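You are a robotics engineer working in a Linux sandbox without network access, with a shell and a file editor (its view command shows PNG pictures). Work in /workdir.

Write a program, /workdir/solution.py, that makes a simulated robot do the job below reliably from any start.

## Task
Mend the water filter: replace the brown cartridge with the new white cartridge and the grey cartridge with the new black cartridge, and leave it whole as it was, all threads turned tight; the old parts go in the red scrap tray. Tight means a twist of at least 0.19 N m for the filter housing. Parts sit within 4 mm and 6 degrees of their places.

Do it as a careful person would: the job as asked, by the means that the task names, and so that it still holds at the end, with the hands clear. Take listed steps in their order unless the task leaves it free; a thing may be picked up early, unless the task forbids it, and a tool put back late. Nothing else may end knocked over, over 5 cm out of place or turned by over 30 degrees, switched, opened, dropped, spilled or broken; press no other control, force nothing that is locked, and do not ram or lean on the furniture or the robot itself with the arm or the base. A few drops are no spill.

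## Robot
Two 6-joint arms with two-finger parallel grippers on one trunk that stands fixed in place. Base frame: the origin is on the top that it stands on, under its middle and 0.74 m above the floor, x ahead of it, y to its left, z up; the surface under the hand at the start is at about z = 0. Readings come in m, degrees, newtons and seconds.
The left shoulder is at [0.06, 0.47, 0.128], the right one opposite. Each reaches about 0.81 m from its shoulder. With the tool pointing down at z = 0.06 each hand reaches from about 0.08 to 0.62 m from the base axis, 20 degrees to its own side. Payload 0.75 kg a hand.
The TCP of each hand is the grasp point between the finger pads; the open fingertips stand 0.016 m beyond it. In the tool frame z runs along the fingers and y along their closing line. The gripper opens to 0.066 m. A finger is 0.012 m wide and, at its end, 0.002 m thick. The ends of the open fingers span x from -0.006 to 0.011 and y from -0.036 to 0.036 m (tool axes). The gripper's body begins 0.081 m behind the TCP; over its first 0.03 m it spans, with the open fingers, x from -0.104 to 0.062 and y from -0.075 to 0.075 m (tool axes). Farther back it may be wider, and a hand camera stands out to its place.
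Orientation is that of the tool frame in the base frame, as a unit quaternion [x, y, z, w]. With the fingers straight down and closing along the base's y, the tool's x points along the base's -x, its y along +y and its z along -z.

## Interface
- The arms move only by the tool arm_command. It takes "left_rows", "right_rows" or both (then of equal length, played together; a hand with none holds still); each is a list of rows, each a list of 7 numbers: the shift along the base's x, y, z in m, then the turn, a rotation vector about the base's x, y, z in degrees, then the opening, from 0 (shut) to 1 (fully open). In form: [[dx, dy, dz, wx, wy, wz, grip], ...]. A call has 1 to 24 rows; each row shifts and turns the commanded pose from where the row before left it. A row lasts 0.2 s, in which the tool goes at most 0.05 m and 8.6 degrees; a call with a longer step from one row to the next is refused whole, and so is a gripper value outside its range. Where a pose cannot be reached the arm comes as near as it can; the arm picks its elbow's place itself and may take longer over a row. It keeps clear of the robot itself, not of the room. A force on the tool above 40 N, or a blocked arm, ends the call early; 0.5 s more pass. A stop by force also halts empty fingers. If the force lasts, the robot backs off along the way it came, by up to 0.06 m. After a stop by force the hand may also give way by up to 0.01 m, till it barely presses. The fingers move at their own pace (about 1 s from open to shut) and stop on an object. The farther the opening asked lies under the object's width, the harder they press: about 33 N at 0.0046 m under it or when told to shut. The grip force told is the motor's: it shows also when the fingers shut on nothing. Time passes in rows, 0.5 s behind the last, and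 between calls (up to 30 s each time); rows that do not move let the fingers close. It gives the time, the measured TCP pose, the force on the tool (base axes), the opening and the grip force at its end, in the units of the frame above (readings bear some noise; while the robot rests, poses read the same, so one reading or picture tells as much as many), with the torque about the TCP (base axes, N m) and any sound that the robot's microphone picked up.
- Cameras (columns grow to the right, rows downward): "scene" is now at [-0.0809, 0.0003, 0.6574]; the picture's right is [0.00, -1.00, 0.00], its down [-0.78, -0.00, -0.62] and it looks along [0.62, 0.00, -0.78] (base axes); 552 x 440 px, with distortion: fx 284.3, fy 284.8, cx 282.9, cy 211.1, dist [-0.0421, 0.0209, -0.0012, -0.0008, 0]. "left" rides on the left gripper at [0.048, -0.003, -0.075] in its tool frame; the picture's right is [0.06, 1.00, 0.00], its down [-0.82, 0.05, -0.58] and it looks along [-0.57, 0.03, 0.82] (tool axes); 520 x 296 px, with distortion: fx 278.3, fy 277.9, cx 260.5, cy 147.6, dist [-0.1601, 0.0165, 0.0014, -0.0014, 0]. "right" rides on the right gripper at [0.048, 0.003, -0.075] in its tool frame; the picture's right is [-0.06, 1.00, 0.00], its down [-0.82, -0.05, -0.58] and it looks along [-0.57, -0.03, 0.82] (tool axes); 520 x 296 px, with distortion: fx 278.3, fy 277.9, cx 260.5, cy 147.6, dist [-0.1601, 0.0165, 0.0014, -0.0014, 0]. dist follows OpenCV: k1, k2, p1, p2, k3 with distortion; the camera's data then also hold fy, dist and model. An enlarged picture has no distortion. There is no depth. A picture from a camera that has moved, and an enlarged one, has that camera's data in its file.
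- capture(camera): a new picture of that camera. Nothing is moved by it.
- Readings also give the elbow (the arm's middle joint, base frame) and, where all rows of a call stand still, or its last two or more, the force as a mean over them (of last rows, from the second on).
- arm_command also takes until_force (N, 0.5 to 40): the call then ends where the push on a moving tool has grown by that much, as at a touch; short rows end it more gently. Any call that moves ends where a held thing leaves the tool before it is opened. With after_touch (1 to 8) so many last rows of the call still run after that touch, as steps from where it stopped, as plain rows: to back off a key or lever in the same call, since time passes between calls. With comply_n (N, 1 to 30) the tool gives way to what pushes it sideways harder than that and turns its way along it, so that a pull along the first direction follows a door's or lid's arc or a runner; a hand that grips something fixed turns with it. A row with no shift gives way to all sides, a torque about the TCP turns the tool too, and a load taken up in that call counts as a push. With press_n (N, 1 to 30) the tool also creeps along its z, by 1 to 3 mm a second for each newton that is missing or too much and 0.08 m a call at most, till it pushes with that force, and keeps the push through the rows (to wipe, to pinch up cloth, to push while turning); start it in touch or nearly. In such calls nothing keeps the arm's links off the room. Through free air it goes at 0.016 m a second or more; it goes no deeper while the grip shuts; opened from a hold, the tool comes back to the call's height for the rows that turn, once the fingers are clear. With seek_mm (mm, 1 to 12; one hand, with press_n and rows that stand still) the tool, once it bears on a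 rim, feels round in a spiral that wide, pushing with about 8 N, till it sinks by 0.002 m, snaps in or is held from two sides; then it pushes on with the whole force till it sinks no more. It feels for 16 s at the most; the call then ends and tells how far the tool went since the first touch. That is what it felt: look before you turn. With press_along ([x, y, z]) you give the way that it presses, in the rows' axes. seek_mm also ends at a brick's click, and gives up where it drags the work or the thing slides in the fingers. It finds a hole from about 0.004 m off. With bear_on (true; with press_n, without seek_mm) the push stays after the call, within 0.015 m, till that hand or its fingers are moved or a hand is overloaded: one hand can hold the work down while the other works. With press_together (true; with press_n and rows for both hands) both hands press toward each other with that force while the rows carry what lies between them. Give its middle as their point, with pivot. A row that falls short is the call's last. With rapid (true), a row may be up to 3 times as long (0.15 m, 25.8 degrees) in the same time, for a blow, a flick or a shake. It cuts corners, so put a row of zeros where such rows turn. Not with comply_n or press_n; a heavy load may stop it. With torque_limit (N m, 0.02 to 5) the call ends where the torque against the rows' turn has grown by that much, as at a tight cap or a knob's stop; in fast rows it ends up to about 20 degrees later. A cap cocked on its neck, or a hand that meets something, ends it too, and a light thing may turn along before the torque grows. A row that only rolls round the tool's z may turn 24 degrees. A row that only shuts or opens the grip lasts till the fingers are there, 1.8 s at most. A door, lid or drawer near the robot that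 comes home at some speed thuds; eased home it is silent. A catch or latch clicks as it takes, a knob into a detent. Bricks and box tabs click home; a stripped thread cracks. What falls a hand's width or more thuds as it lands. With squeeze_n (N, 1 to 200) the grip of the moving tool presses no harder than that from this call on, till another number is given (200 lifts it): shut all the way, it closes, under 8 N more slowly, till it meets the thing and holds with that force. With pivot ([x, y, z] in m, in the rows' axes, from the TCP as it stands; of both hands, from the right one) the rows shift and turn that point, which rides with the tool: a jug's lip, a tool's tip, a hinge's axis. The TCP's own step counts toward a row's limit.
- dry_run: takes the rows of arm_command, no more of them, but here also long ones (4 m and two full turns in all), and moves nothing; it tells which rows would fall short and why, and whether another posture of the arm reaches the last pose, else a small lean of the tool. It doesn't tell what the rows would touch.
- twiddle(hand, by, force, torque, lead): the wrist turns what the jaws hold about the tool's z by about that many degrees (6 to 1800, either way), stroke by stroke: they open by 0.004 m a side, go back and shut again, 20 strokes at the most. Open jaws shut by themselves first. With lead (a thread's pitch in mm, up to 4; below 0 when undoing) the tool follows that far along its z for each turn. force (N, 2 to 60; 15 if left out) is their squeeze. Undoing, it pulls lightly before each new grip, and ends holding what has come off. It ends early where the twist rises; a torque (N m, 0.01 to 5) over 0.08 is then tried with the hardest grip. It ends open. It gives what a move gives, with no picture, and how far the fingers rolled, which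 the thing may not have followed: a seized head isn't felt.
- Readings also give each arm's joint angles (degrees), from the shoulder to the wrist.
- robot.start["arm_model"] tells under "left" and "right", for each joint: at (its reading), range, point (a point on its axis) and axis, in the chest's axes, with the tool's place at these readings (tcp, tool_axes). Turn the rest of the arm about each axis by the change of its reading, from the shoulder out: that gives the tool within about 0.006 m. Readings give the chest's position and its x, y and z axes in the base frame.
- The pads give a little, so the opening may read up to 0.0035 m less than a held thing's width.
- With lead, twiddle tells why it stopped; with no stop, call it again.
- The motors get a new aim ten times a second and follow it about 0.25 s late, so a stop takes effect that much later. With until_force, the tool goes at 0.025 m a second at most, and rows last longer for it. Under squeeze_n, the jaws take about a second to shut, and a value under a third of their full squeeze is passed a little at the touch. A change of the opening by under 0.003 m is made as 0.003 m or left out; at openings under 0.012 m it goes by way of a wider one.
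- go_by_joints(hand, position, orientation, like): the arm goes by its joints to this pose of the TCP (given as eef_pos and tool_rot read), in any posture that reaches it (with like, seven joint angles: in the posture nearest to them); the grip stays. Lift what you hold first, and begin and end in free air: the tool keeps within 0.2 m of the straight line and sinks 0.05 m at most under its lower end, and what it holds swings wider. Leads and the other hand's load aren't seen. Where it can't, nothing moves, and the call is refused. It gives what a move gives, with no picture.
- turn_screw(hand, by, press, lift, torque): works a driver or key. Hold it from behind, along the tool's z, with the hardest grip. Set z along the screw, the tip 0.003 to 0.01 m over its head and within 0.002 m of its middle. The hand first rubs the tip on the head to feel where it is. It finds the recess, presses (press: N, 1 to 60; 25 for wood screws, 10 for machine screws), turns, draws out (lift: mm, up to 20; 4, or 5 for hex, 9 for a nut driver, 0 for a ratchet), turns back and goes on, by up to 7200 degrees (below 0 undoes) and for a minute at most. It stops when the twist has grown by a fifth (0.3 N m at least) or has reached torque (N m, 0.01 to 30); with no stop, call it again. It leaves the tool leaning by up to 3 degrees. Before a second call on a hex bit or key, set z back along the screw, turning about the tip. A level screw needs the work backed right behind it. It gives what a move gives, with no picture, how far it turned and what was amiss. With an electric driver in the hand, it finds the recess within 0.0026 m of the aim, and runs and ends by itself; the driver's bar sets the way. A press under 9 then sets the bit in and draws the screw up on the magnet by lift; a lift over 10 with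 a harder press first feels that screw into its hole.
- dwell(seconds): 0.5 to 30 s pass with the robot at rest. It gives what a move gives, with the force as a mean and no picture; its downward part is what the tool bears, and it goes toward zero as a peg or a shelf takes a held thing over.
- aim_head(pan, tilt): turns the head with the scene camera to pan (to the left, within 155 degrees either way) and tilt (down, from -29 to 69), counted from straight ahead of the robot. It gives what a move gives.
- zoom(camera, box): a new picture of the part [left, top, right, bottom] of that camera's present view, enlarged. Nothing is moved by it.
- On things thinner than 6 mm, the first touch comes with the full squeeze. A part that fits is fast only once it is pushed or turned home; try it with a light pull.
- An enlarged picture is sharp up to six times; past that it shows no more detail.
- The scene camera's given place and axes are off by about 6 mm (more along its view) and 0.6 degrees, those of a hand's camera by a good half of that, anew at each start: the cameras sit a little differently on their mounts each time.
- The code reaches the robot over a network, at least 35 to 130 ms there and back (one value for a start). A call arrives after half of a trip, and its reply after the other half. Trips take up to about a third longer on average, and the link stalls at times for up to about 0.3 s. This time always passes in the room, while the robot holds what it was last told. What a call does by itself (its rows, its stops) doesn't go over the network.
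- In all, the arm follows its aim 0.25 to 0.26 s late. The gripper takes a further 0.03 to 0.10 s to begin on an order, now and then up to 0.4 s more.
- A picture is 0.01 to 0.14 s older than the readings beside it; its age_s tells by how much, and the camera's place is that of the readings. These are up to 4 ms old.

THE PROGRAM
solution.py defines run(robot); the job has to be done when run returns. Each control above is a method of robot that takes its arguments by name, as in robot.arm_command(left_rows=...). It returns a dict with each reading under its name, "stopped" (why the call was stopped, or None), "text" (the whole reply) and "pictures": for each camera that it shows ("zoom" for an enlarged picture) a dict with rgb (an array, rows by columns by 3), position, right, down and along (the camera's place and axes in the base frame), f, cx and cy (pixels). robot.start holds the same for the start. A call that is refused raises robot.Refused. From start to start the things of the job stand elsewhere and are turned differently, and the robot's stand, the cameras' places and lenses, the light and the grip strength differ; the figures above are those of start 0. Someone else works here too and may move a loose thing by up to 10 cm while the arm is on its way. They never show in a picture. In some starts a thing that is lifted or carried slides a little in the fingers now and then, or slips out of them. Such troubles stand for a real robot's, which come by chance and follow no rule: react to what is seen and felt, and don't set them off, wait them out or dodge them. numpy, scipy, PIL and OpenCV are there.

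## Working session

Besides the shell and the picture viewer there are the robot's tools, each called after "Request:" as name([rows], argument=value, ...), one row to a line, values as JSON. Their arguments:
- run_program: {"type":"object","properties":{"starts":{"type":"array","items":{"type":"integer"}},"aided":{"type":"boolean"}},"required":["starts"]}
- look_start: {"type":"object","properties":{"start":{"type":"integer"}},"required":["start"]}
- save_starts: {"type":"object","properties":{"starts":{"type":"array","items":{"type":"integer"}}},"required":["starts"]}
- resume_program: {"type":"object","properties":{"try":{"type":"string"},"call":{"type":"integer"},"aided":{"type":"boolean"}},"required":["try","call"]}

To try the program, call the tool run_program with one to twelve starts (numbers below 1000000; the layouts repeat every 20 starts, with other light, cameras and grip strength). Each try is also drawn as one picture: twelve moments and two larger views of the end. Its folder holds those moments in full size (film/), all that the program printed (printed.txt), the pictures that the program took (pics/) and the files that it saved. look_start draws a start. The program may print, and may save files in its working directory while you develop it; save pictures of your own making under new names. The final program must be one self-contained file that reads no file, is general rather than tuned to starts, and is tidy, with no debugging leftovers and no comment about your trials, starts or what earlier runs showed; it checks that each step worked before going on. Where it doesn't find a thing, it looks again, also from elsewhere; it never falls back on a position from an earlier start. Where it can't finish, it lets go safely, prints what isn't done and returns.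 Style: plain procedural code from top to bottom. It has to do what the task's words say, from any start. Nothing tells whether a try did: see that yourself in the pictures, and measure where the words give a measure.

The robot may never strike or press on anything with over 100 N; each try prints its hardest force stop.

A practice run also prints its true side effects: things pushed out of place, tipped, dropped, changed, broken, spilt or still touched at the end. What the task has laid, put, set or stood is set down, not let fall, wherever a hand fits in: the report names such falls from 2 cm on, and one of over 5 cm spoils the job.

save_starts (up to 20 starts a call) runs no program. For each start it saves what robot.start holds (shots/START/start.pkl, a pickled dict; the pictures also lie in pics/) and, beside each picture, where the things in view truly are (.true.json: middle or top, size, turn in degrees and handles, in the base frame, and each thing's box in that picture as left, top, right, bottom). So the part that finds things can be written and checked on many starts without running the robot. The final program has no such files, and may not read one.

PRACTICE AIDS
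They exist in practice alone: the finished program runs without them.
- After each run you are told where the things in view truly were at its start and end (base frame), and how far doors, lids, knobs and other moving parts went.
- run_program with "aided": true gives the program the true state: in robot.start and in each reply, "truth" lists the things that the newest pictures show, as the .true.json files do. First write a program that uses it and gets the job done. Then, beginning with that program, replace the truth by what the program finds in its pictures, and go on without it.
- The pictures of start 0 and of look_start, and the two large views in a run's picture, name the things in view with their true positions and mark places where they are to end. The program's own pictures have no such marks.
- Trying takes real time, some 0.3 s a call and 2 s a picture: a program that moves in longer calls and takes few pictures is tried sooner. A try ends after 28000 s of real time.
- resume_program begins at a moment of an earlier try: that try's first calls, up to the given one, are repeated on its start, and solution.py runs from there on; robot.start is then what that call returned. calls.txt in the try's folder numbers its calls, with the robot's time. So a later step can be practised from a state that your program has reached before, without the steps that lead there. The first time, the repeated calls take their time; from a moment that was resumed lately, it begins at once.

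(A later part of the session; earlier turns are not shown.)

```bash
cd /workdir; grep -B12 -A22 -m1 "held thing left" runs/027_start1/log.txt | grep -vE "^\s*[<>] (travel|inspect|grasp)" | sed 's/  */ /g' | cut -c1-165; grep -h "heard" runs/027_start1/log.txt | grep -oE "#[0-9]+|heard.*" | paste - - | head; cat dev/replay.py | head -40
```

```text
 FIT212 left housing table ['right'] -> seen m/v/w 72/73/208 sur 0 c=[ 0.549 -0.4486 0.0669] tilt=0.1 ERR=[ 5. 1.4 -0.1] ttilt=0 tyaw=-105.0 cpu 0.2
 #572 arm_c r t=812.1 n=3 d [ 10.2 11.9 -47. ] [0.3 2. 0.3] p [ 0.5298 -0.4548 0.161 ] F [1.9, -1.7, 4.7] T [0.02, 0.31, 0.06] o 0.066 
 #573 arm_c r t=812.9 n=1 d [ 1.3 -0.4 -4. ] [-0.3 -0.1 -0. ] p [ 0.531 -0.4546 0.1566] F [2.4, -0.2, 3.6] T [-0.02, 0.29, 0.1] o 0.066 
 FIT213 left housing table ['right'] -> seen m/v/w 62/99/217 sur 0 c=[ 0.5494 -0.4485 0.0667] tilt=0.1 ERR=[ 5.4 1.5 -0.3] ttilt=0 tyaw=-105.0 cpu 0.2
 #575 arm_c r t=814.4 n=3 d [ 13.7 7.2 -23.6] [-0.1 -0.2 -0.3] p [ 0.5451 -0.4483 0.1324] F [3.0, -1.1, 3.9] T [-0.01, 0.26, 0.18] o 0.066 
 < approach cpu 0.5 c=[ 0.5494 -0.4485 0.0667] tilt=0.1 ERR=[ 5.4 1.5 -0.3] ttilt=0 tyaw=-105.0
 #576 arm_c r t=815.7 n=1 d [0. 0. 0.] [0. 0. 0.] p [ 0.545 -0.4473 0.1304] F [-1.2, -0.1, 2.5] T [-0.07, -0.03, -0.02] o 0.0377 
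 #577 arm_c r t=816.7 n=2 d [ 0. -0. 9.9] [-0. 0. -0.] p [ 0.5428 -0.4473 0.1309] F [-5.8, -0.1, -3.9] T [-0.06, -0.41, -0.07] o 0.0377 
 #578 arm_c r t=817.6 n=2 d [ 0. -0. 9.9] [-0. 0. -0.] p [ 0.5416 -0.4475 0.1339] F [-4.7, 0.0, -6.7] T [0.04, -0.25, -0.12] o 0.0377 
 #579 arm_c r t=818.6 n=2 d [ 0. -0. 9.9] [-0. 0. -0.] p [ 0.543 -0.4467 0.1415] F [-2.7, 0.5, -7.3] T [0.01, -0.29, -0.11] o 0.0377 
 #580 arm_c r t=820.6 n=3 d [ 3.7 -2.3 21.5] [-0.4 -2.5 0. ] p [ 0.5471 -0.448 0.1636] F [5.4, -0.2, 3.5] T [0.01, 0.29, 0.11] o 0.0 stopped in row 3 (right hand): t
 ! pick TROUBLE stopped in row 3 (right hand): the held thing left the tool; the commanded pose is now the measured one
! bring TROUBLE stopped in row 3 (right hand): the held thing left the tool; the commanded pose is now the measured one
> recover (call 580)
 #581 dwell r t=822.6 n=1 d [0. 0. 0.] [0. 0. 0.] p [ 0.5469 -0.4481 0.1632] F [3.9, -0.6, 1.5] T [0.0, 0.29, 0.07] o 0.0 {'seconds': 1.5} 
 > go_home right (call 581)
 #582 arm_c r t=825.4 n=11 d [-269.7 -51.7 166.9] [ -9.5 29.8 -30.4] p [ 0.2848 -0.495 0.3307] F [0.3, 1.3, -6.2] T [0.07, -0.27, 0.04] o 0.0 
 #583 arm_c r t=828.2 n=1 d [0. 0. 0.] [0. 0. 0.] p [ 0.2839 -0.4954 0.3313] F [-1.6, 0.7, -1.4] T [-0.03, -0.24, -0.02] o 0.0656 
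 < go_home cpu 0.0 
 > go_home left (call 583)
 < go_home cpu 0.0 
< recover cpu 0.0 True
> bring left housing seat (call 583)
 > survey (call 583)
 FIT214 cover table ['scene'] -> seen m/v/w 108/109/109 sur 0 c=[ 0.1314 -0.1831 0.0338] tilt=0.1 yaw=-59.6 ERR=[ 5.4 -1.1 -2.2] ttilt=0 tyaw=-150.0 cpu 0.3
 FIT215 tray table ['scene'] -> seen m/v/w 17/18/18 sur 0 c=[ 0.3291 -0.4208 0.0188] tilt=0.4 yaw=0.3 ERR=[ 9.1 -0.8 -1.2] ttilt=0 tyaw=-90.0 cpu 0.3
 FIT216 leaflet table ['scene'] -> seen m/v/w 71/79/79 sur 0 c=[0.6541 0.1996 0.1334] tilt=0.6 yaw=-9.3 cpu 0.3
 FIT217 brown cartridge table ['scene'] -> seen m/v/w 38/43/43 sur 0 c=[ 0.3331 -0.466 0.0626] tilt=0.5 ERR=[ 8.1 -0. -1.4] ttilt=0 tyaw=-165.0 cpu 0.2
 FIT218 grey cartridge table ['scene'] -> seen m/v/w 36/36/41 sur 0 c=[ 0.3282 -0.3755 0.0632] tilt=0.4 ERR=[ 6.2 1.5 -0.8] ttilt=0 tyaw=-137.0 cpu 0.3
 FIT219 right housing table ['scene'] -> seen m/v/w 31/41/41 sur 0 c=[ 0.2197 -0.5975 0.0669] tilt=0.1 ERR=[ 7.7 -1.5 -0.1] ttilt=0 tyaw=63.0 cpu 0.3
 < survey cpu 1.6 []
#60	heard: pop']
#899	heard: snap', 'stopped in row 2 (right hand): it sank and bears again, or is held from two sides; the commanded pose is now the measured one']
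import sys, pickle, os, numpy as np, cv2, importlib.util
os.chdir('/workdir')
src = ''.join(open(f'src/{n}.py').read() for n in ('a_base', 'b_see', 'c_move', 'd_find', 'e_job')) + open('dev/tail.py').read()
exec(compile(src, 'sol', 'exec'), globals())
D['keep'] = False; D['log'] = sys.stdout
def load(path):
    s = pickle.load(open(path, 'rb'))
    for v in s['views']: v['rgb'] = cv2.imdecode(v['rgb'], 1).astype(np.float32)
    things.clear(); things.update(s['things'])
    state.update(errors=s['errors'].copy(), doubt=s['doubt'].copy(), reply=s['reply'], shoulder=s['shoulder'], views={})
    D['truth'] = s['truth']
    return s
def refit(path):
    s = load(path)
    r = fit(s['views'], s['name'], *s['args'][0], **s['args'][1])
    return s, r
def sheet(ims, out, cols=2, width=1500):
    w = max(i.shape[1] for i in ims); h = max(i.shape[0] for i in ims)
    rows = (len(ims) + cols - 1) // cols
    M = np.zeros((h * rows, w * cols, 3), np.uint8)
    for k, im in enumerate(ims): M[(k // cols) * h:(k // cols) * h + im.shape[0], (k % cols) * w:(k % cols) * w + im.shape[1]] = im
    if M.shape[1] > width: M = cv2.resize(M, None, fx=width / M.shape[1], fy=width / M.shape[1], interpolation=cv2.INTER_AREA)
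    cv2.imwrite(out, M[..., ::-1])
if __name__ == '__main__':
    ims = []
    run_dir = sys.argv[1]
    for k in sys.argv[2:]:
        s, r = refit(f'runs/{run_dir}/fit{int(k):03d}.pkl')
        for v in s['views']:
            im = overlay(v, [s['name']]); cv2.putText(im, f"{k} {s['name']} {r}", (5, 25), 0, 0.9, (255, 0, 0), 2); ims.append(im)
    sheet(ims, 'pics/z.png', 1 if len(ims) == 1 else 2 if len(ims) <= 6 else 3)
```

```bash
cd /workdir && wc -l src/*.py && cat build.sh && cat src/a_base.py
```

```text
  265 src/a_base.py
  283 src/b_see.py
  216 src/c_move.py
  172 src/d_find.py
  544 src/e_job.py
 1480 total
#!/bin/bash
# ./build.sh [extra dev files...]  -> solution.py
cd /workdir; cat src/a_base.py src/b_see.py src/c_move.py src/d_find.py src/e_job.py "$@" > solution.py
"""Mends the water filter with two arms.

Each thing is modelled by convex pieces. Matching their outlines to the pictures finds the
things and, at the same time, shows how far the cameras and the joint readings are off. The same
pieces keep the hands and their loads clear of everything else.

Poses are 4 x 4 frames, in metres and radians. A thing's frame lies in the middle of its foot.
"""
import cv2
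import numpy as np
from numpy.linalg import inv, norm
from scipy.sparse.csgraph import dijkstra
from scipy.spatial.transform import Rotation

HANDS = ('left', 'right')
UP = np.array([0.0, 0.0, 1.0])

state = {}   # the robot, its latest readings and what has been learnt of its errors
things = {}  # name -> kind, what it is on (None while it is lost) and its pose on that


class Trouble(Exception):
    """A step did not work."""


# ------------------------------------------------------------------------------------ frames

def frame(place=(0, 0, 0), turn=(0, 0, 0)):
    result = np.eye(4)
    result[:3, :3] = cv2.Rodrigues(np.array(turn, float))[0]
    result[:3, 3] = place
    return result


def spin(degrees):
    return frame(turn=(0, 0, np.radians(degrees)))


def about(point, turn, shift=0):
    """A turn about a point, then a shift."""
    result = frame(turn=turn)
    result[:3, 3] = point - result[:3, :3] @ point + shift
    return result


def raised(pose, height):
    return frame((0, 0, height)) @ pose


def apply(pose, points):
    return np.asarray(points) @ pose[..., :3, :3].swapaxes(-1, -2) + pose[..., None, :3, 3]


def difference(start, end):
    """The shift and the rotation vector that lead from one pose to the other."""
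    return end[:3, 3] - start[:3, 3], Rotation.from_matrix(end[:3, :3] @ start[:3, :3].T).as_rotvec()


def heading_of(pose):
    """By how many degrees a frame's y axis is turned from the base's."""
    return np.degrees(np.arctan2(-pose[0, 1], pose[1, 1]))


def unit(vectors):
    return vectors / (norm(vectors, axis=-1, keepdims=True) + 1e-12)


def angle(first, second):
    return np.degrees(np.arccos(np.clip((first * second).sum(-1), -1, 1)))


def grid(*values):
    return np.stack(np.meshgrid(*values, indexing='ij'), -1).reshape(-1, len(values))


def leaning(tilt):
    """A tool frame that points down, leaning by tilt degrees toward +x, and closes along y."""
    return frame(turn=(0, np.radians(180 - tilt), 0))


# ------------------------------------------------------------------------------------ shapes

FACES = np.array([(np.cos(a) * np.cos(b), np.sin(a) * np.cos(b), np.sin(b)) for a, b in
                  np.radians(grid(np.arange(0, 360, 22.5), (-60, -30, 0, 30, 60)))] + [UP, -UP])


def piece(colour, corners):
    """A convex piece; one without a colour only hides things and stands in the way."""
    corners = np.array(corners, float)
    middle = corners.mean(0)
    return {'colour': colour, 'corners': corners, 'bounds': (corners @ FACES.T).max(0),
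            'middle': middle, 'radius': norm(corners - middle, axis=1).max()}


def lathe(colour, *rings, x=0.0, y=0.0):
    """A round piece through rings of (height, radius)."""
    turns = np.radians(np.arange(0, 360, 7.5))
    return piece(colour, [(x + r * np.cos(a), y + r * np.sin(a), z) for z, r in rings for a in turns])


def slab(colour, half_x, half_y, zs, corner, fillets):
    """A box with round corners whose lower and upper edges are rounded by the two fillets."""
    turns = np.radians(np.arange(3.75, 360, 7.5))
    way = np.stack([np.cos(turns), np.sin(turns)], -1)
    core = np.sign(way) * (half_x - corner, half_y - corner)
    levels = [(z + side * fillet * (1 - np.sin(a)), corner - fillet * (1 - np.cos(a)))
              for z, side, fillet in zip(zs, (1, -1), fillets) for a in np.radians((0, 30, 60, 90))]
    return piece(colour, np.unique([(*xy, z) for z, radius in levels for xy in core + way * radius], axis=0))


def block(colour, xs, ys, zs):
    return piece(colour, grid(xs, ys, zs))


def cartridge(body, caps=None):
    ends = [lathe('hole', (z, 0.0078)) for z in (0, 0.12)]
    if caps:
        return ends + [lathe(caps, (0, 0.0222), (0.0063, 0.0232)), lathe(body, (0.0063, 0.0215), (0.1137, 0.0215)),
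                       lathe(caps, (0.1137, 0.0232), (0.12, 0.0222))]
    return ends + [lathe(body, (0, 0.0218), (0.002, 0.0226), (0.118, 0.0226), (0.12, 0.0218))]


SOCKETS = (0.07, -0.07)
SHAPES = {
    'filter': [slab('white', 0.0543, 0.1345, (0, 0.03), 0.0046, (0.004, 0.004)),
               lathe('white', (0.03, 0.0109), (0.161, 0.0109)), lathe('white', (0.161, 0.008), (0.171, 0.0076)),
               block(None, (0.04, 0.084), (-0.123, -0.11), (0.03, 0.07)),
               block(None, (0.071, 0.085), (-0.123, -0.11), (0.07, 0.2)),
               block(None, (0.071, 0.085), (-0.195, -0.11), (0.18, 0.224))]
    + [lathe('blue', (0.0303, 0.038), (0.036, 0.038), y=y) for y in SOCKETS]
    + [lathe('white', (0.036, 0.034), (0.06, 0.034), y=y) for y in SOCKETS],
    'cover': [slab('white', 0.0494, 0.1192, (0, 0.0514), 0.013, (0.008, 0.009)),
              slab('blue', 0.0078, 0.0398, (0.0514, 0.0722), 0.004, (0, 0.0039))],
    'housing': [lathe('blue', (0, 0.0389), (0.0167, 0.0389), (0.026, 0.03)), lathe(None, (0.026, 0.03), (0.1, 0.03)),
                lathe('blue', (0.1002, 0.0301), (0.111, 0.0301), (0.116, 0.027)),
                lathe('blue', (0.116, 0.0196), (0.134, 0.0196))],
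    'white': cartridge('white'),
    'black': cartridge(None, 'green'),
    'brown': cartridge('brown'),
    'grey': cartridge('grey'),
    'tray': [block('red', (x * 0.078, x * 0.084), (-0.095, 0.095), (0, 0.039)) for x in (-1, 1)]
    + [block('red', (-0.08, 0.08), (y * 0.093, y * 0.099), (0, 0.039)) for y in (-1, 1)]
    + [block('red', (-0.078, 0.078), (-0.093, 0.093), (0, 0.004))],
    'leaflet': [piece('white', [(x, y, z) for x, z in ((-0.0955, 0), (0.053, 0.266)) for y in (-0.21, 0.21)]),
                block('white', (-0.09, 0.0965), (-0.208, 0.208), (0, 0.002))],
    'fingers': [piece('black', [(x, side * y, z) for z, xs, ys in ((0.016, (-0.0024, 0.0076), (0.033, 0.035)),
                                                                     (-0.012, (-0.007, 0.0156), (0.033, 0.046)))
                                for x in xs for y in ys]) for side in (-1, 1)],
    'robot': [lathe(None, (0, 0.05), (0.6, 0.05), x=-0.01)]
    + [lathe(None, (0, r), (z, r), x=0.06, y=y) for r, z in ((0.115, 0.04), (0.07, 0.16)) for y in (-0.47, 0.47)],
}
CARTRIDGES = ('white', 'black', 'brown', 'grey')
WIDTH = {'cover': 0.0155, 'housing': 0.039, **dict.fromkeys(CARTRIDGES, 0.0445)}  # where it is held
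PINCH = {'cover': 0.067, 'housing': 0.129, **dict.fromkeys(CARTRIDGES, 0.102)}   # how high it is held

COVER_SEAT = 0.14      # heights of the feet of the parts on the filter
CARTRIDGE_SEAT = 0.036
HOUSING_TIGHT = 0.048
HOUSING_LOOSE = 0.057
THREAD_PITCH = 0.003
TIGHTENING = 0.45      # N m as read, which leaves room for the wrist's friction
TRAY_FLOOR = 0.004


def distance(part, points):
    return (points @ FACES.T - part['bounds']).max(-1)


def skin(kind):
    """Points spread over the surface of a thing."""
    points = []
    for part in SHAPES[kind]:
        low, high = part['corners'].min(0), part['corners'].max(0)
        inner = grid(*[np.linspace(a, b, 2 + int((b - a) / 0.016)) for a, b in zip(low, high)])
        points += [part['corners'][::3], inner[abs(distance(part, inner) + 0.002) < 0.0035]]
    points = np.vstack(points)
    return points[np.unique(np.round(points / 0.012), axis=0, return_index=True)[1]]


SKIN = {kind: skin(kind) for kind in WIDTH}


# ------------------------------------------------------------------- the arms and their errors

UPPER_ARM, FOREARM, WRIST_TO_TCP = 0.306, 0.3, 0.2

# One vector holds all that is estimated. Its last three parts are taken anew for each look.
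MOUNT = {'scene': slice(0, 6), 'left': slice(6, 12), 'right': slice(12, 18)}  # camera on its mount
OFFSETS = {'left': slice(18, 24), 'right': slice(24, 30)}                     # joint readings
SHIFTS = {'left': slice(30, 36), 'right': slice(36, 42)}                      # arm's foot, gripper
FILTER = slice(42, 45)                                                        # x, y and heading
SLACK = {'left': slice(45, 51), 'right': slice(51, 57)}                       # play of the tool
MOVE = slice(57, 63)                                                          # the thing looked at
LASTING = 45
FIRST_DOUBT = np.r_[[0.005] * 3, [0.008] * 3, ([0.004] * 3 + [0.007] * 3) * 2,
                    [0.015, 0.01, 0.01, 0.04, 0.04, 0.05] * 2, ([0.004] * 3 + [0.0015] * 3) * 2, 0.05, 0.05, 0.2]
DRIFT = np.r_[[0.0] * 18, [0.0004, 0.0004, 0.0004, 0.001, 0.001, 0.001] * 2, [0.0] * 15]
SLACK_DOUBT = np.array(([0.0005] * 3 + [0.003] * 3) * 2)


def joints(hand, tools):
    """A point on each of the six joint axes and their directions, for one tool frame or many."""
    along = tools[..., :3, 2]
    wrist = tools[..., :3, 3] - WRIST_TO_TCP * along
    shoulder = state['shoulder'][hand] + 0 * wrist
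    span = norm(wrist - shoulder, axis=-1, keepdims=True)
    line = (wrist - shoulder) / span
    side = unit(np.cross(UP, line))
    cosine = np.clip((UPPER_ARM ** 2 + span ** 2 - FOREARM ** 2) / (2 * UPPER_ARM * span), -1, 1)
    elbow = shoulder + UPPER_ARM * (cosine * line + np.sqrt(1 - cosine ** 2) * np.cross(line, side))
    fore = unit(wrist - elbow)
    return ([shoulder, shoulder, elbow, wrist, wrist, wrist],
            [UP, side, side, fore, unit(np.cross(fore, along)), along])


def skewed(hand, pose, axes, errors):
    """The true tool frame for one that is read; with the errors negated, the other way round."""
    for point, axis, offset in reversed(list(zip(*axes, errors[OFFSETS[hand]]))):
        pose = about(point, axis * offset) @ pose
    at_foot, at_gripper = errors[SHIFTS[hand]].reshape(2, 3)
    return frame(at_foot) @ pose @ frame(at_gripper)


def reading(hand, reply=None):
    reply = reply or state['reply']
    return frame(reply[hand + '_eef_pos'], Rotation.from_quat(reply[hand + '_tool_rot']).as_rotvec())


def arms_now():
    return {hand: (reading(hand), joints(hand, reading(hand))) for hand in HANDS}


def anchor(on, errors=None, arms=None):
    """The true frame of what a thing is on: the table, the filter or a hand."""
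    errors = state['errors'] if errors is None else errors
    if on in HANDS:
        told, axes = arms[on] if arms else (reading(on), joints(on, reading(on)))
        return skewed(on, told, axes, errors) @ frame(*errors[SLACK[on]].reshape(2, 3))
    if on == 'table':
        return np.eye(4)
    x, y, heading = errors[FILTER]
    return frame((x, y, 0), (0, 0, heading))


def place_of(name):
    return anchor(things[name]['on']) @ things[name]['pose']


def note(name, on, place):
    """Records that a thing is on something, at this place in the room."""
    things[name].update(on=on, pose=inv(anchor(on)) @ place)


def ask(control, **arguments):
    robot = state['robot']
    try:
        reply = getattr(robot, control)(**arguments)
    except robot.Refused as refusal:
        raise Trouble(f'{control} was refused: {refusal}')
    if 'left_eef_pos' in reply:
        state['reply'] = reply
        state['heard'] += ' '.join(line for line in reply['text'].splitlines() if line.startswith('heard'))
    return reply
```

```bash
cd /workdir && cat src/b_see.py
```

```text
# ------------------------------------------------------------------------------------ seeing

NEAR = 0.02

# How far a thing may be from its recorded pose (shift, turn), by what it is on. A part is on
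# 'filter' when it is fast there, and in 'socket' while it is loose.
PLAY = {'table': (0.03, 0.03, 0.0007, 0.005, 0.005, 0.3),
        'socket': (0.003, 0.003, 0.01, 0.03, 0.03, 0.1),
        **dict.fromkeys(HANDS, (0.005, 0.0015, 0.006, 0.03, 0.15, 0.04))}
KNOWN = (0.002, 0.002, 0.001, 0.01, 0.01, 0.03)  # the same, once it has been seen from close by


def as_view(camera, picture):
    told = np.eye(4)
    told[:3] = np.column_stack([picture[key] for key in ('right', 'down', 'along', 'position')])
    return {'camera': camera, 'told': told, 'arms': arms_now(), 'rgb': picture['rgb'].astype(np.float32),
            'f': np.array([picture['f'], picture.get('fy', picture['f'])]),
            'centre': np.array([picture['cx'], picture['cy']]), 'dist': picture.get('dist', [0] * 5)}


def take(camera):
    state['views'][camera] = as_view(camera, ask('capture', camera=camera)['pictures'][camera])
    return state['views'][camera]


def enlarge(camera, point, half):
    """A picture of the surroundings of a point, half metres wide to each side."""
    view = state['views'][camera]
    seen = apply(inv(eye(view)), [point])
    size = np.array(view['rgb'].shape[1::-1], float)
    reach = size * min(half * view['f'][0] / seen[0, 2] / size[0], 0.5)
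    middle = np.clip(pixels(view, seen)[0], reach, size - reach)
    box = [float(v) for v in np.r_[middle - reach, middle + reach]]
    return as_view(camera, ask('zoom', camera=camera, box=box)['pictures']['zoom'])


def eye(view, errors=None):
    """The true frame of the camera."""
    errors = state['errors'] if errors is None else errors
    camera, told = view['camera'], view['told']
    if camera in HANDS:
        told = anchor(camera, errors, view['arms']) @ inv(view['arms'][camera][0]) @ told
    return told @ frame(*errors[MOUNT[camera]].reshape(2, 3))


def pixels(view, points):
    """Where points, given in the camera's frame, lie in the picture."""
    x, y = np.clip(points[:, :2] / np.maximum(points[:, 2:], 1e-3), -1.4, 1.4).T
    k1, k2, p1, p2, _ = view['dist']
    r2 = x * x + y * y
    bend = 1 + k1 * r2 + k2 * r2 * r2
    bent = [x * bend + 2 * p1 * x * y + p2 * (r2 + 2 * x * x), y * bend + p1 * (r2 + 2 * y * y) + 2 * p2 * x * y]
    return view['centre'] + view['f'] * np.stack(bent, -1)


def colours(view, spots):
    """The picture's colours at a table of pixel positions; NaN outside it."""
    spots = spots.astype(np.float32)
    return cv2.remap(view['rgb'], spots[..., 0], spots[..., 1], cv2.INTER_LINEAR, borderValue=(np.nan,) * 3)


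def tone(rgb):
    """Redness, blueness and lightness, on a scale that the light's strength hardly changes."""
    red, green, blue = np.moveaxis(np.log(rgb + 12), -1, 0)
    return np.stack([red - green, blue - green, (red + green + blue) / 3], -1)


def is_black(rgb):
    return rgb.max(-1) < 58


def looks(rgb, colour):
    red, blue, light = np.moveaxis(tone(rgb), -1, 0)
    if colour == 'blue':
        return (blue - red > 0.85) & (blue > 0.1)
    if colour == 'green':
        return (red < -0.45) & (blue < -0.1)
    if colour == 'red':
        return red > 0.7
    if colour == 'brown':
        return (red > 0.08) & (red < 0.65) & (blue < -0.25)
    if colour in ('white', 'grey'):
        return (abs(red) < 0.22) & (abs(blue) < 0.4) & (light > (4.5 if colour == 'white' else 3.9))
    return is_black(rgb) if colour == 'black' else light < 5.0


def is_edge(inside, outside, colour):
    """Whether two colours fit the inner and the outer side of a piece's outline."""
    step = tone(inside) - tone(outside)
    if colour == 'hole':
        return step[..., 2] < -0.35
    if colour in ('white', 'grey', 'brown'):
        weight = (1, 1, 0.5 if colour == 'brown' else 0)
        return looks(inside, colour) & (norm(step * weight, axis=-1) > 0.15)
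    return looks(inside, colour) & ~looks(outside, colour) & (norm(step, axis=-1) > 0.2)


def is_hidden(inside, outside, colour):
    """Whether the picture's border or the black arm covers this bit of an outline."""
    hidden = np.isnan(inside[..., 0] + outside[..., 0])
    if colour not in ('hole', 'black'):
        hidden |= is_black(inside)
    if colour != 'green':
        hidden |= is_black(outside)
    return hidden


def in_front(corners):
    """The corners of a convex piece, cut off where it comes too near the camera's plane."""
    far, near = corners[corners[:, 2] > NEAR], corners[corners[:, 2] <= NEAR][:, None]
    cuts = near + (far - near) * (NEAR - near[..., 2:]) / (far[:, 2:] - near[..., 2:])
    return np.vstack([far, cuts.reshape(-1, 3)])


def outline(view, seen_at, wanted):
    """Points along the outlines of the wanted things, where nothing else covers them.

    seen_at gives the pose of each thing in the camera's frame. The result lists, for each piece,
    the thing, the colour, the points in the camera's frame and the outward normals in the picture.
    """
    solids = []
    for name, pose in seen_at.items():
        for part in SHAPES[things[name]['kind']]:
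            corners = in_front(apply(pose, part['corners']))
            if len(corners):
                flat = corners[:, :2] / corners[:, 2:] * view['f'][0]
                order = cv2.convexHull(flat.astype(np.float32), returnPoints=False)[:, 0]
                sides = np.roll(flat[order], -1, 0) - flat[order]
                solids.append((name, part, corners[order], flat[order], sides, unit(sides[:, ::-1] * (1, -1))))
    result = []
    for name, part, corners, hull, sides, normals in solids:
        if name not in wanted or not part['colour']:
            continue
        real = np.maximum(corners[:, 2], np.roll(corners[:, 2], -1)) > NEAR + 1e-6
        ends = np.r_[0, np.cumsum(np.minimum(norm(sides, axis=1), 600) * real)]
        count = int(np.clip(ends[-1] / 3, 10, 120))
        along = (np.arange(count) + 0.5) * ends[-1] / count
        side = np.searchsorted(ends, along) - 1
        share = ((along - ends[side]) / np.diff(ends)[side])[:, None]
        points = corners[side] * (1 - share) + np.roll(corners, -1, 0)[side] * share
        flat = points[:, :2] / points[:, 2:] * view['f'][0]
        nearest, alike = np.full(count, np.inf), np.zeros(count, bool)
        for other, cover, _, rim, _, outward in solids:
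            if rim is hull or (rim.min(0) > flat.max(0) + 3).any() or (rim.max(0) < flat.min(0) - 3).any():
                continue
            back = inv(seen_at[other])
            slope = points @ back[:3, :3].T @ FACES.T
            entry = np.where(slope < 0, (cover['bounds'] - FACES @ back[:3, 3]) / np.minimum(slope, -1e-9), 0).max(1)
            nearer = ((flat @ outward.T - (rim * outward).sum(1)).max(1) < 3) & (entry < nearest)
            nearest[nearer], alike[nearer] = entry[nearer], cover['colour'] == part['colour']
        free = ~alike & (nearest > 1 - 0.002 / points[:, 2]) & (norm(points[:, :2], axis=1) < 1.2 * points[:, 2])
        if free.any():
            result.append((name, part['colour'], points[free], normals[side][free]))
    return result


def shift_scores(view, rims, shifts):
    """How well an outline fits the picture, for each of many shifts (in pixels)."""
    found = visible = total = 0
    for _, colour, points, normals in rims:
        width = np.clip((0.003 if colour == 'hole' else 0.005) * view['f'][0] / points[:, 2:], 1.5, 6)
        spots = pixels(view, points) + shifts[:, None]
        inside, outside = colours(view, spots - normals * width), colours(view, spots + normals * width)
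        shown = ~is_hidden(inside, outside, colour)
        found = found + (is_edge(inside, outside, colour) & shown).sum(1)
        visible, total = visible + shown.sum(1), total + len(points)
    return found / (0.6 * visible + 0.4 * total + 1e-9) + np.zeros(len(shifts))


def find_edges(view, spots, normals, colour, reach):
    """Looks along each normal for the edge: how far out it lies, whether found, whether visible."""
    steps = np.arange(-reach - 4, reach + 5.0)
    strip = colours(view, spots[:, None] + steps[:, None] * normals[:, None])
    inside, outside = (strip[:, 1:-7] + strip[:, 2:-6]) / 2, (strip[:, 6:-2] + strip[:, 7:-1]) / 2
    hidden = is_hidden(inside, outside, colour)
    sharpness = norm((tone(strip[:, 3:-5]) - tone(strip[:, 5:-3])) * (1, 1, 0.5), axis=-1)
    score = np.where(is_edge(inside, outside, colour) & ~hidden, sharpness * np.exp(-(steps[4:-4] / reach) ** 2), 0)
    row, best = np.arange(len(spots)), np.nan_to_num(score).argmax(1)
    for _ in range(2):
        low, rise = outside[row, best] ** 2, inside[row, best] ** 2 - outside[row, best] ** 2
        window = strip[row[:, None], best[:, None] + np.arange(1, 8)] ** 2 - low[:, None]
        filled = np.clip((window * rise[:, None]).sum(-1) / ((rise * rise).sum(-1)[:, None] + 1e-6), 0, 1)
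        offset = steps[best + 4] - 3.5 + filled.sum(1)
        best = np.clip(np.round(np.nan_to_num(offset)).astype(int) + reach, 0, 2 * reach)
    found = (np.nan_to_num(score).max(1) > 0) & np.isfinite(offset)
    return offset, found, found | ~hidden[:, reach]


def seen_poses(view, errors, names, loose):
    """The poses of things in the camera's frame, with the loose one moved as estimated."""
    back = inv(eye(view, errors))
    anchors = {on: back @ anchor(on, errors, view['arms']) for on in {things[name]['on'] for name in names}}
    poses = {}
    for name in names:
        on, pose = things[name]['on'], things[name]['pose']
        poses[name] = anchors[on] @ (moved(name, errors) if name == loose else pose)
    return poses


def moved(name, errors):
    pose = things[name]['pose']
    shift, turn = errors[MOVE].reshape(2, 3)
    return about(np.zeros(3) if things[name]['on'] in HANDS else pose[:3, 3], turn, shift) @ pose


def mark_edges(view, errors, wanted, loose, width, search):
    """Pairs the outlines' points with the edges in the picture, within width metres of them.

    With search (metres), the outline that is in doubt is first slid over the picture.
    """
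    poses = seen_poses(view, errors, [name for name in things if things[name]['on'] and name != 'robot'], loose)
    rims = outline(view, poses, wanted)
    slid = [rim for rim in rims if loose in (None, rim[0])]
    shift = np.zeros(2)
    if search and slid:
        scale = view['f'][0] / np.mean([rim[2][:, 2].mean() for rim in slid])
        steps = np.linspace(-search, search, 2 * int(search / min(0.004, 5 / scale)) + 1)
        shifts = grid(steps, steps)
        scores = shift_scores(view, slid, shifts * scale) - 0.1 * norm(shifts, axis=1) / search
        shift = shifts[scores.argmax()] * scale
    marks = []
    for name, colour, points, normals in rims:
        scale = view['f'][0] / points[:, 2].mean()
        spots = pixels(view, points) + shift * (loose in (None, name))
        offset, found, visible = find_edges(view, spots, normals, colour, int(np.clip(width * scale, 3, 16)))
        marks.append({'name': name, 'points': apply(inv(poses[name]), points)[found], 'normals': normals[found],
                      'edges': (spots + offset[:, None] * normals)[found], 'visible': visible.sum(),
                      'all': len(points), 'noise': np.hypot(0.5, 0.0003 * scale), 'scale': scale})
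    return marks


def misses(views, marks, errors, loose):
    """How far each marked point lies from its edge, in units of its noise."""
    result = [np.zeros(0)]
    for view, view_marks in zip(views, marks):
        poses = seen_poses(view, errors, {mark['name'] for mark in view_marks}, loose)
        for mark in view_marks:
            gap = pixels(view, apply(poses[mark['name']], mark['points'])) - mark['edges']
            result.append((gap * mark['normals']).sum(1) / mark['noise'])
    return np.concatenate(result)


def fit(views, name, search=0.0, strict=False, known=False):
    """Matches a thing, and the filter with it, to pictures taken at one moment.

    If the thing is there, its pose and the robot's errors are brought up to date. Gives 'seen',
    'gone' or, where too little of it would show, 'hidden'.
    """
    firm = [other for other in things if things[other]['on'] == 'filter']
    loose = None if name in firm or name == 'fingers' else name
    judged = firm if name in firm else [name]
    play = np.minimum(PLAY[things[name]['on']] if loose else 1.0, KNOWN if known else np.ones(6))
    doubt = np.diag(np.r_[DRIFT, SLACK_DOUBT, play] ** 2)
    doubt[:LASTING, :LASTING] += state['doubt']
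    errors, weight_before = state['errors'].copy(), inv(doubt)
    for width, slide in ((0.007, search), (0.005, 0), (0.003, 0), (0.0015, 0)):
        marks = [mark_edges(view, errors, firm + [name], loose, width, slide) for view in views]
        for tolerance in (1e3 if slide else 4, width / 0.001, width / 0.0015):
            miss = misses(views, marks, errors, loose)
            slopes = np.stack([misses(views, marks, errors + 1e-5 * one, loose) - miss
                               for one in np.eye(len(errors))], 1) / 1e-5
            trust = 0.15 / (1 + (miss / tolerance) ** 2)
            weight = weight_before + slopes.T @ (slopes * trust[:, None])
            errors -= np.linalg.solve(weight, slopes.T @ (trust * miss) + weight_before @ (errors - state['errors']))
    marks = [[mark for mark in view_marks if mark['name'] in judged] for view_marks in marks]
    allowed = [np.full(len(mark['edges']), max(5 if name in ('tray', 'leaflet') else 2, 0.0012 * mark['scale'] / mark['noise']))
               for view_marks in marks for mark in view_marks]
    matched = (abs(misses(views, marks, errors, loose)) < np.concatenate([[]] + allowed)).sum()
    visible, whole = [sum(mark[key] for view_marks in marks for mark in view_marks) for key in ('visible', 'all')]
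    change = (errors - state['errors'])[:LASTING]
    surprise = change @ weight_before[:LASTING, :LASTING] @ change
    state['last fit'] = 'm/v/w %d/%d/%d sur %.0f' % (matched, visible, whole, surprise)  # DEV
    if visible < max(50 if strict else 12, 0.2 * whole):
        return 'hidden'
    if matched < (0.65 if strict else 0.5) * visible or surprise > 60:
        return 'gone'
    if loose:
        things[name]['pose'] = moved(name, errors)
    state['errors'][:LASTING] = errors[:LASTING]
    state['doubt'] = inv(weight)[:LASTING, :LASTING]
    return 'seen'
```

```bash
cd /workdir && cat src/c_move.py
```

```text
# ------------------------------------------------------------------------------------ moving

HOME = {hand: frame((0.28, y, 0.33)) @ leaning(0) for hand, y in zip(HANDS, (0.5, -0.5))}


LONGEST_TURN = np.radians(160)  # in one go, so that its direction is beyond doubt
JOINT_LAG = np.array([0.002, 0.015, 0.004, 0.001, 0.001, 0.001])


def load_of(hand):
    return next((name for name in things if things[name]['on'] == hand), None)


def gaps(points, skip=()):
    """The distance from each point to the nearest thing that is not held, up to 0.1 m."""
    gap = np.full(len(points), 0.1)
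    for name, thing in things.items():
        if name not in skip and thing['on'] and thing['on'] not in HANDS:
            local = apply(inv(place_of(name)), points)
            for part in SHAPES[thing['kind']]:
                near = np.flatnonzero(norm(local - part['middle'], axis=1) - part['radius'] < gap)
                gap[near] = np.minimum(gap[near], distance(part, local[near]))
    return gap


def hand_points(opening):
    """Points on the fingers and on the gripper's body, in the tool's frame."""
    sections = ((0.016, 0.007, 0.003), (0.002, 0.011, 0.009), (-0.014, 0.016, 0.016), (-0.03, 0.021, 0.022),
                (-0.046, 0.026, 0.028), (-0.062, 0.03, 0.034))
    fingers = [(x * half, side * (opening / 2 + out * thick), z) for z, half, thick in sections
               for x, out, side in grid((-1, 0, 1), (0, 1), (-1, 1))]
    body = grid(np.linspace(-0.104, 0.062, 9), np.linspace(-0.075, 0.075, 7), [-0.081])
    return np.vstack([fingers, body, grid((-0.13, 0.065), (-0.025, 0.025), (-0.11, -0.15)), [(0.055, 0, -0.066)]])


def room(hand, tools, opening, load=None, skip=()):
    """For each tool frame, the least gap of hand, forearm and load to the things and the table."""
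    points = hand_points(opening) if load is None else np.vstack([hand_points(opening), load])
    elbow, wrist = joints(hand, tools)[0][2:4]
    forearm = wrist[:, None] + np.linspace(0, 1, 7)[:, None] * (elbow - wrist)[:, None]
    points = np.concatenate([apply(tools, points), forearm], 1)
    gap = np.minimum(gaps(points.reshape(-1, 3), skip).reshape(points.shape[:2]), points[..., 2])
    gap[:, -7:] -= 0.045
    return gap.min(1)


def strain(hand, tools):
    """How awkward each tool frame is for the arm; infinite where it cannot be reached."""
    points, axes = joints(hand, tools)
    span = norm(points[3] - points[0], axis=-1)
    pitch, swing, roll = angle(axes[3], axes[5]), angle(axes[1], axes[4]), angle(axes[4], tools[..., :3, 1])
    reached = (span > 0.2) & (span < 0.595) & (pitch > 20) & (pitch < 121) & (swing < 80) & (roll < 165)
    cost = (np.maximum(span - 0.54, 0) / 0.035) ** 2 + (roll / 130) ** 2 + (np.maximum(50 - pitch, 0) / 20) ** 2
    return np.where(reached, cost, np.inf)


def crowding(gap):
    return np.where(gap > 0.004, (np.maximum(0.025 - gap, 0) / 0.01) ** 2, np.inf)


def send(hand, steps, expected=(), **options):
    """Plays steps of shift and turn. Gives True if they ended early for an expected reason."""
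    rows = []
    for step in steps:
        count = int(max(norm(step[:3]) / 0.049, np.degrees(norm(step[3:])) / 8.5)) + 1
        rows += [np.r_[step[:3] / count, np.degrees(step[3:]) / count, state['grip'][hand]].tolist()] * count
    for first in range(0, len(rows), 24):
        reply = ask('arm_command', **{hand + '_rows': rows[first:first + 24]}, **options)
        for row in rows[first:first + 24]:
            state['aim'][hand] = frame(turn=np.radians(row[3:6])) @ state['aim'][hand]
        stopped = reply['stopped']
        if stopped or 'out of reach' in reply['text']:
            state['aim'][hand] = reading(hand)
        if stopped and any(words in stopped for words in expected):
            return True
        if stopped:
            raise Trouble(stopped)
    return False


def jacobian(hand, tool):
    points, axes = np.array(joints(hand, tool))
    return np.vstack([np.cross(axes, tool[:3, 3] - points).T, axes.T])


def move(hand, poses, step=0.03, turn_step=7.0, lead=6, **options):
    """Moves the tool through true poses, at most step metres and turn_step degrees a row.

    Friction makes each joint trail its command; where a joint turns back, that lag is added.
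    """
    steps, tool, lag = [], reading(hand), state['lag'][hand]
    to_aim = np.eye(6)
    to_aim[3:, 3:] = state['aim'][hand][:3, :3] @ tool[:3, :3].T
    for pose in poses:
        shift, turn = difference(tool, skewed(hand, pose, joints(hand, pose), -state['errors']))
        count = int(max(norm(shift) / step, np.degrees(norm(turn)) / turn_step)) + 1
        wanted = np.r_[shift, turn] / count
        for _ in range(count):
            slopes, before = jacobian(hand, tool), lag
            lag = np.clip(lag + lead * np.linalg.solve(slopes, wanted), -JOINT_LAG, JOINT_LAG)
            steps.append(to_aim @ wanted + slopes @ (lag - before))
            tool = about(tool[:3, 3], wanted[3:], wanted[:3]) @ tool
    stopped = send(hand, steps, **options)
    shift, turn = difference(reading(hand), tool)
    if 'out of reach' in state['reply']['text'] and max(norm(shift), 0.1 * norm(turn)) > 0.02:
        raise Trouble(f'the {hand} hand falls short')
    short = np.linalg.solve(jacobian(hand, tool), np.r_[shift, turn])
    state['lag'][hand] = np.clip(lag + short, -JOINT_LAG, JOINT_LAG) * (not stopped)
    return stopped


def nudge(hand, shift, turn=(0, 0, 0)):
    """Adds a small step to the command, as is needed where the hand may bear on something."""
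    tool = anchor(hand)
    move(hand, [about(tool[:3, 3], turn, shift) @ tool], step=0.0085, lead=0)


def settle(hand, pose, within=0.0015, **options):
    """Moves to a pose and works off what the soft joints leave over."""
    for _ in range(10):
        move(hand, [pose], **options)
        shift, turn = difference(anchor(hand), pose)
        if norm(shift) < within and norm(turn) < within / 0.1:
            return


def set_fingers(hand, opening):
    state['grip'][hand] = min(opening / 0.066, 1.0)
    send(hand, [np.zeros(6)])


def between(start, end):
    shift, turn = difference(start, end)
    count = int(max(norm(shift) / 0.015, norm(turn) / 0.1)) + 2
    return np.array([about(start[:3, 3], turn * share, shift * share) @ start for share in np.linspace(0, 1, count)])


def route(hand, goal):
    """The poses of a short way to the goal that keeps the hand and its load clear."""
    start, name = anchor(hand), load_of(hand)
    load = apply(things[name]['pose'], SKIN[things[name]['kind']]) if name else None
    opening = state['reply'][hand + '_opening']
    ends, random = np.array([start, goal]), np.random.default_rng(0)
    end_gaps = room(hand, ends, opening, load)

    def is_clear(tools, margin):
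        away = norm(tools[:, None, :3, 3] - ends[:, :3, 3], axis=-1)
        needed = np.minimum(margin, (end_gaps - 0.003 + 0.15 * away).min(1))
        fine = np.isfinite(strain(hand, tools)) | (away[:, 0] < 0.02)
        fine[fine] = room(hand, tools[fine], opening, load) >= needed[fine]
        return fine

    if norm(difference(start, goal)[1]) < LONGEST_TURN and is_clear(between(start, goal), 0.03).all():
        return [goal]
    nodes = [raised(end, height) for end in ends for height in (0.02, 0.05, 0.09, 0.14)]
    for end in ends[random.integers(0, 2, 500)]:
        place = end[:3, 3] + random.normal(0, 0.1, 3) + random.uniform() * (ends[:, :3, 3].mean(0) - end[:3, 3])
        outward = place - state['shoulder'][hand]
        turn = np.degrees(np.arctan2(outward[1], outward[0])) - heading_of(end)
        node = spin(turn + random.uniform(-40, 40) if random.uniform() < 0.5 else 0) @ end
        node[:3, 3] = place
        nodes.append(node)
    nodes = np.array(nodes)
    nodes = np.concatenate([ends, nodes[is_clear(nodes, 0.025)][:200]])
    turns = np.arccos(np.clip((np.einsum('aij,bij->ab', nodes[:, :3, :3], nodes[:, :3, :3]) - 1) / 2, -1, 1))
    for margin in (0.025, 0.012):
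        lengths = norm(nodes[:, None, :3, 3] - nodes[:, :3, 3], axis=-1) + 0.08 * turns + 0.04
        lengths[turns > LONGEST_TURN] = 0
        proven = set()
        for _ in range(500):
            before = dijkstra(lengths, indices=0, return_predecessors=True)[1]
            if before[1] < 0:
                break
            way = [1]
            while way[0]:
                way.insert(0, before[way[0]])
            for a, b in zip(way, way[1:]):
                if (a, b) not in proven and not is_clear(between(nodes[a], nodes[b]), margin).all():
                    lengths[a, b] = lengths[b, a] = 0
                    break
                proven.add((a, b))
            else:
                return nodes[way[1:]]
    raise Trouble(f'the {hand} hand finds no clear way')


def travel(hand, goal, within=0.005):
    for pose in route(hand, goal):
        settle(hand, pose, within)


def go_home(hand):
    if norm(reading(hand)[:3, 3] - HOME[hand][:3, 3]) > 0.04:
        travel(hand, HOME[hand], 0.02)
    if state['grip'][hand] < 1:
        set_fingers(hand, 0.066)


def lower(hand, pose):
    """Goes down toward a pose in small steps till the load bears. Gives the height left over."""
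    heights, forces, asked = [], [], []
    for _ in range(40):
        shift, turn = difference(anchor(hand), pose)
        heights.append(-shift[2])
        forces.append(state['reply'][hand + '_wrist_force'][2])
        sunk = -np.diff(heights)
        held_up = len(asked) >= 3 and sum(asked[-3:]) - sum(sunk[-3:]) > 0.0065
        pushed = len(asked) >= 2 and sunk[-1] < asked[-1] / 2 and forces[-1] > max(min(forces[1:]), 3) + 9
        if held_up or pushed or heights[-1] < -0.02:
            break
        asked.append(np.clip(heights[-1] / 3, 0.003, 0.008))
        gain = 0.6 if len(heights) < 2 or sunk[-1] > 0.0015 else 0
        nudge(hand, np.r_[gain * shift[:2], -asked[-1]], gain * turn)
    return heights[-1]
```

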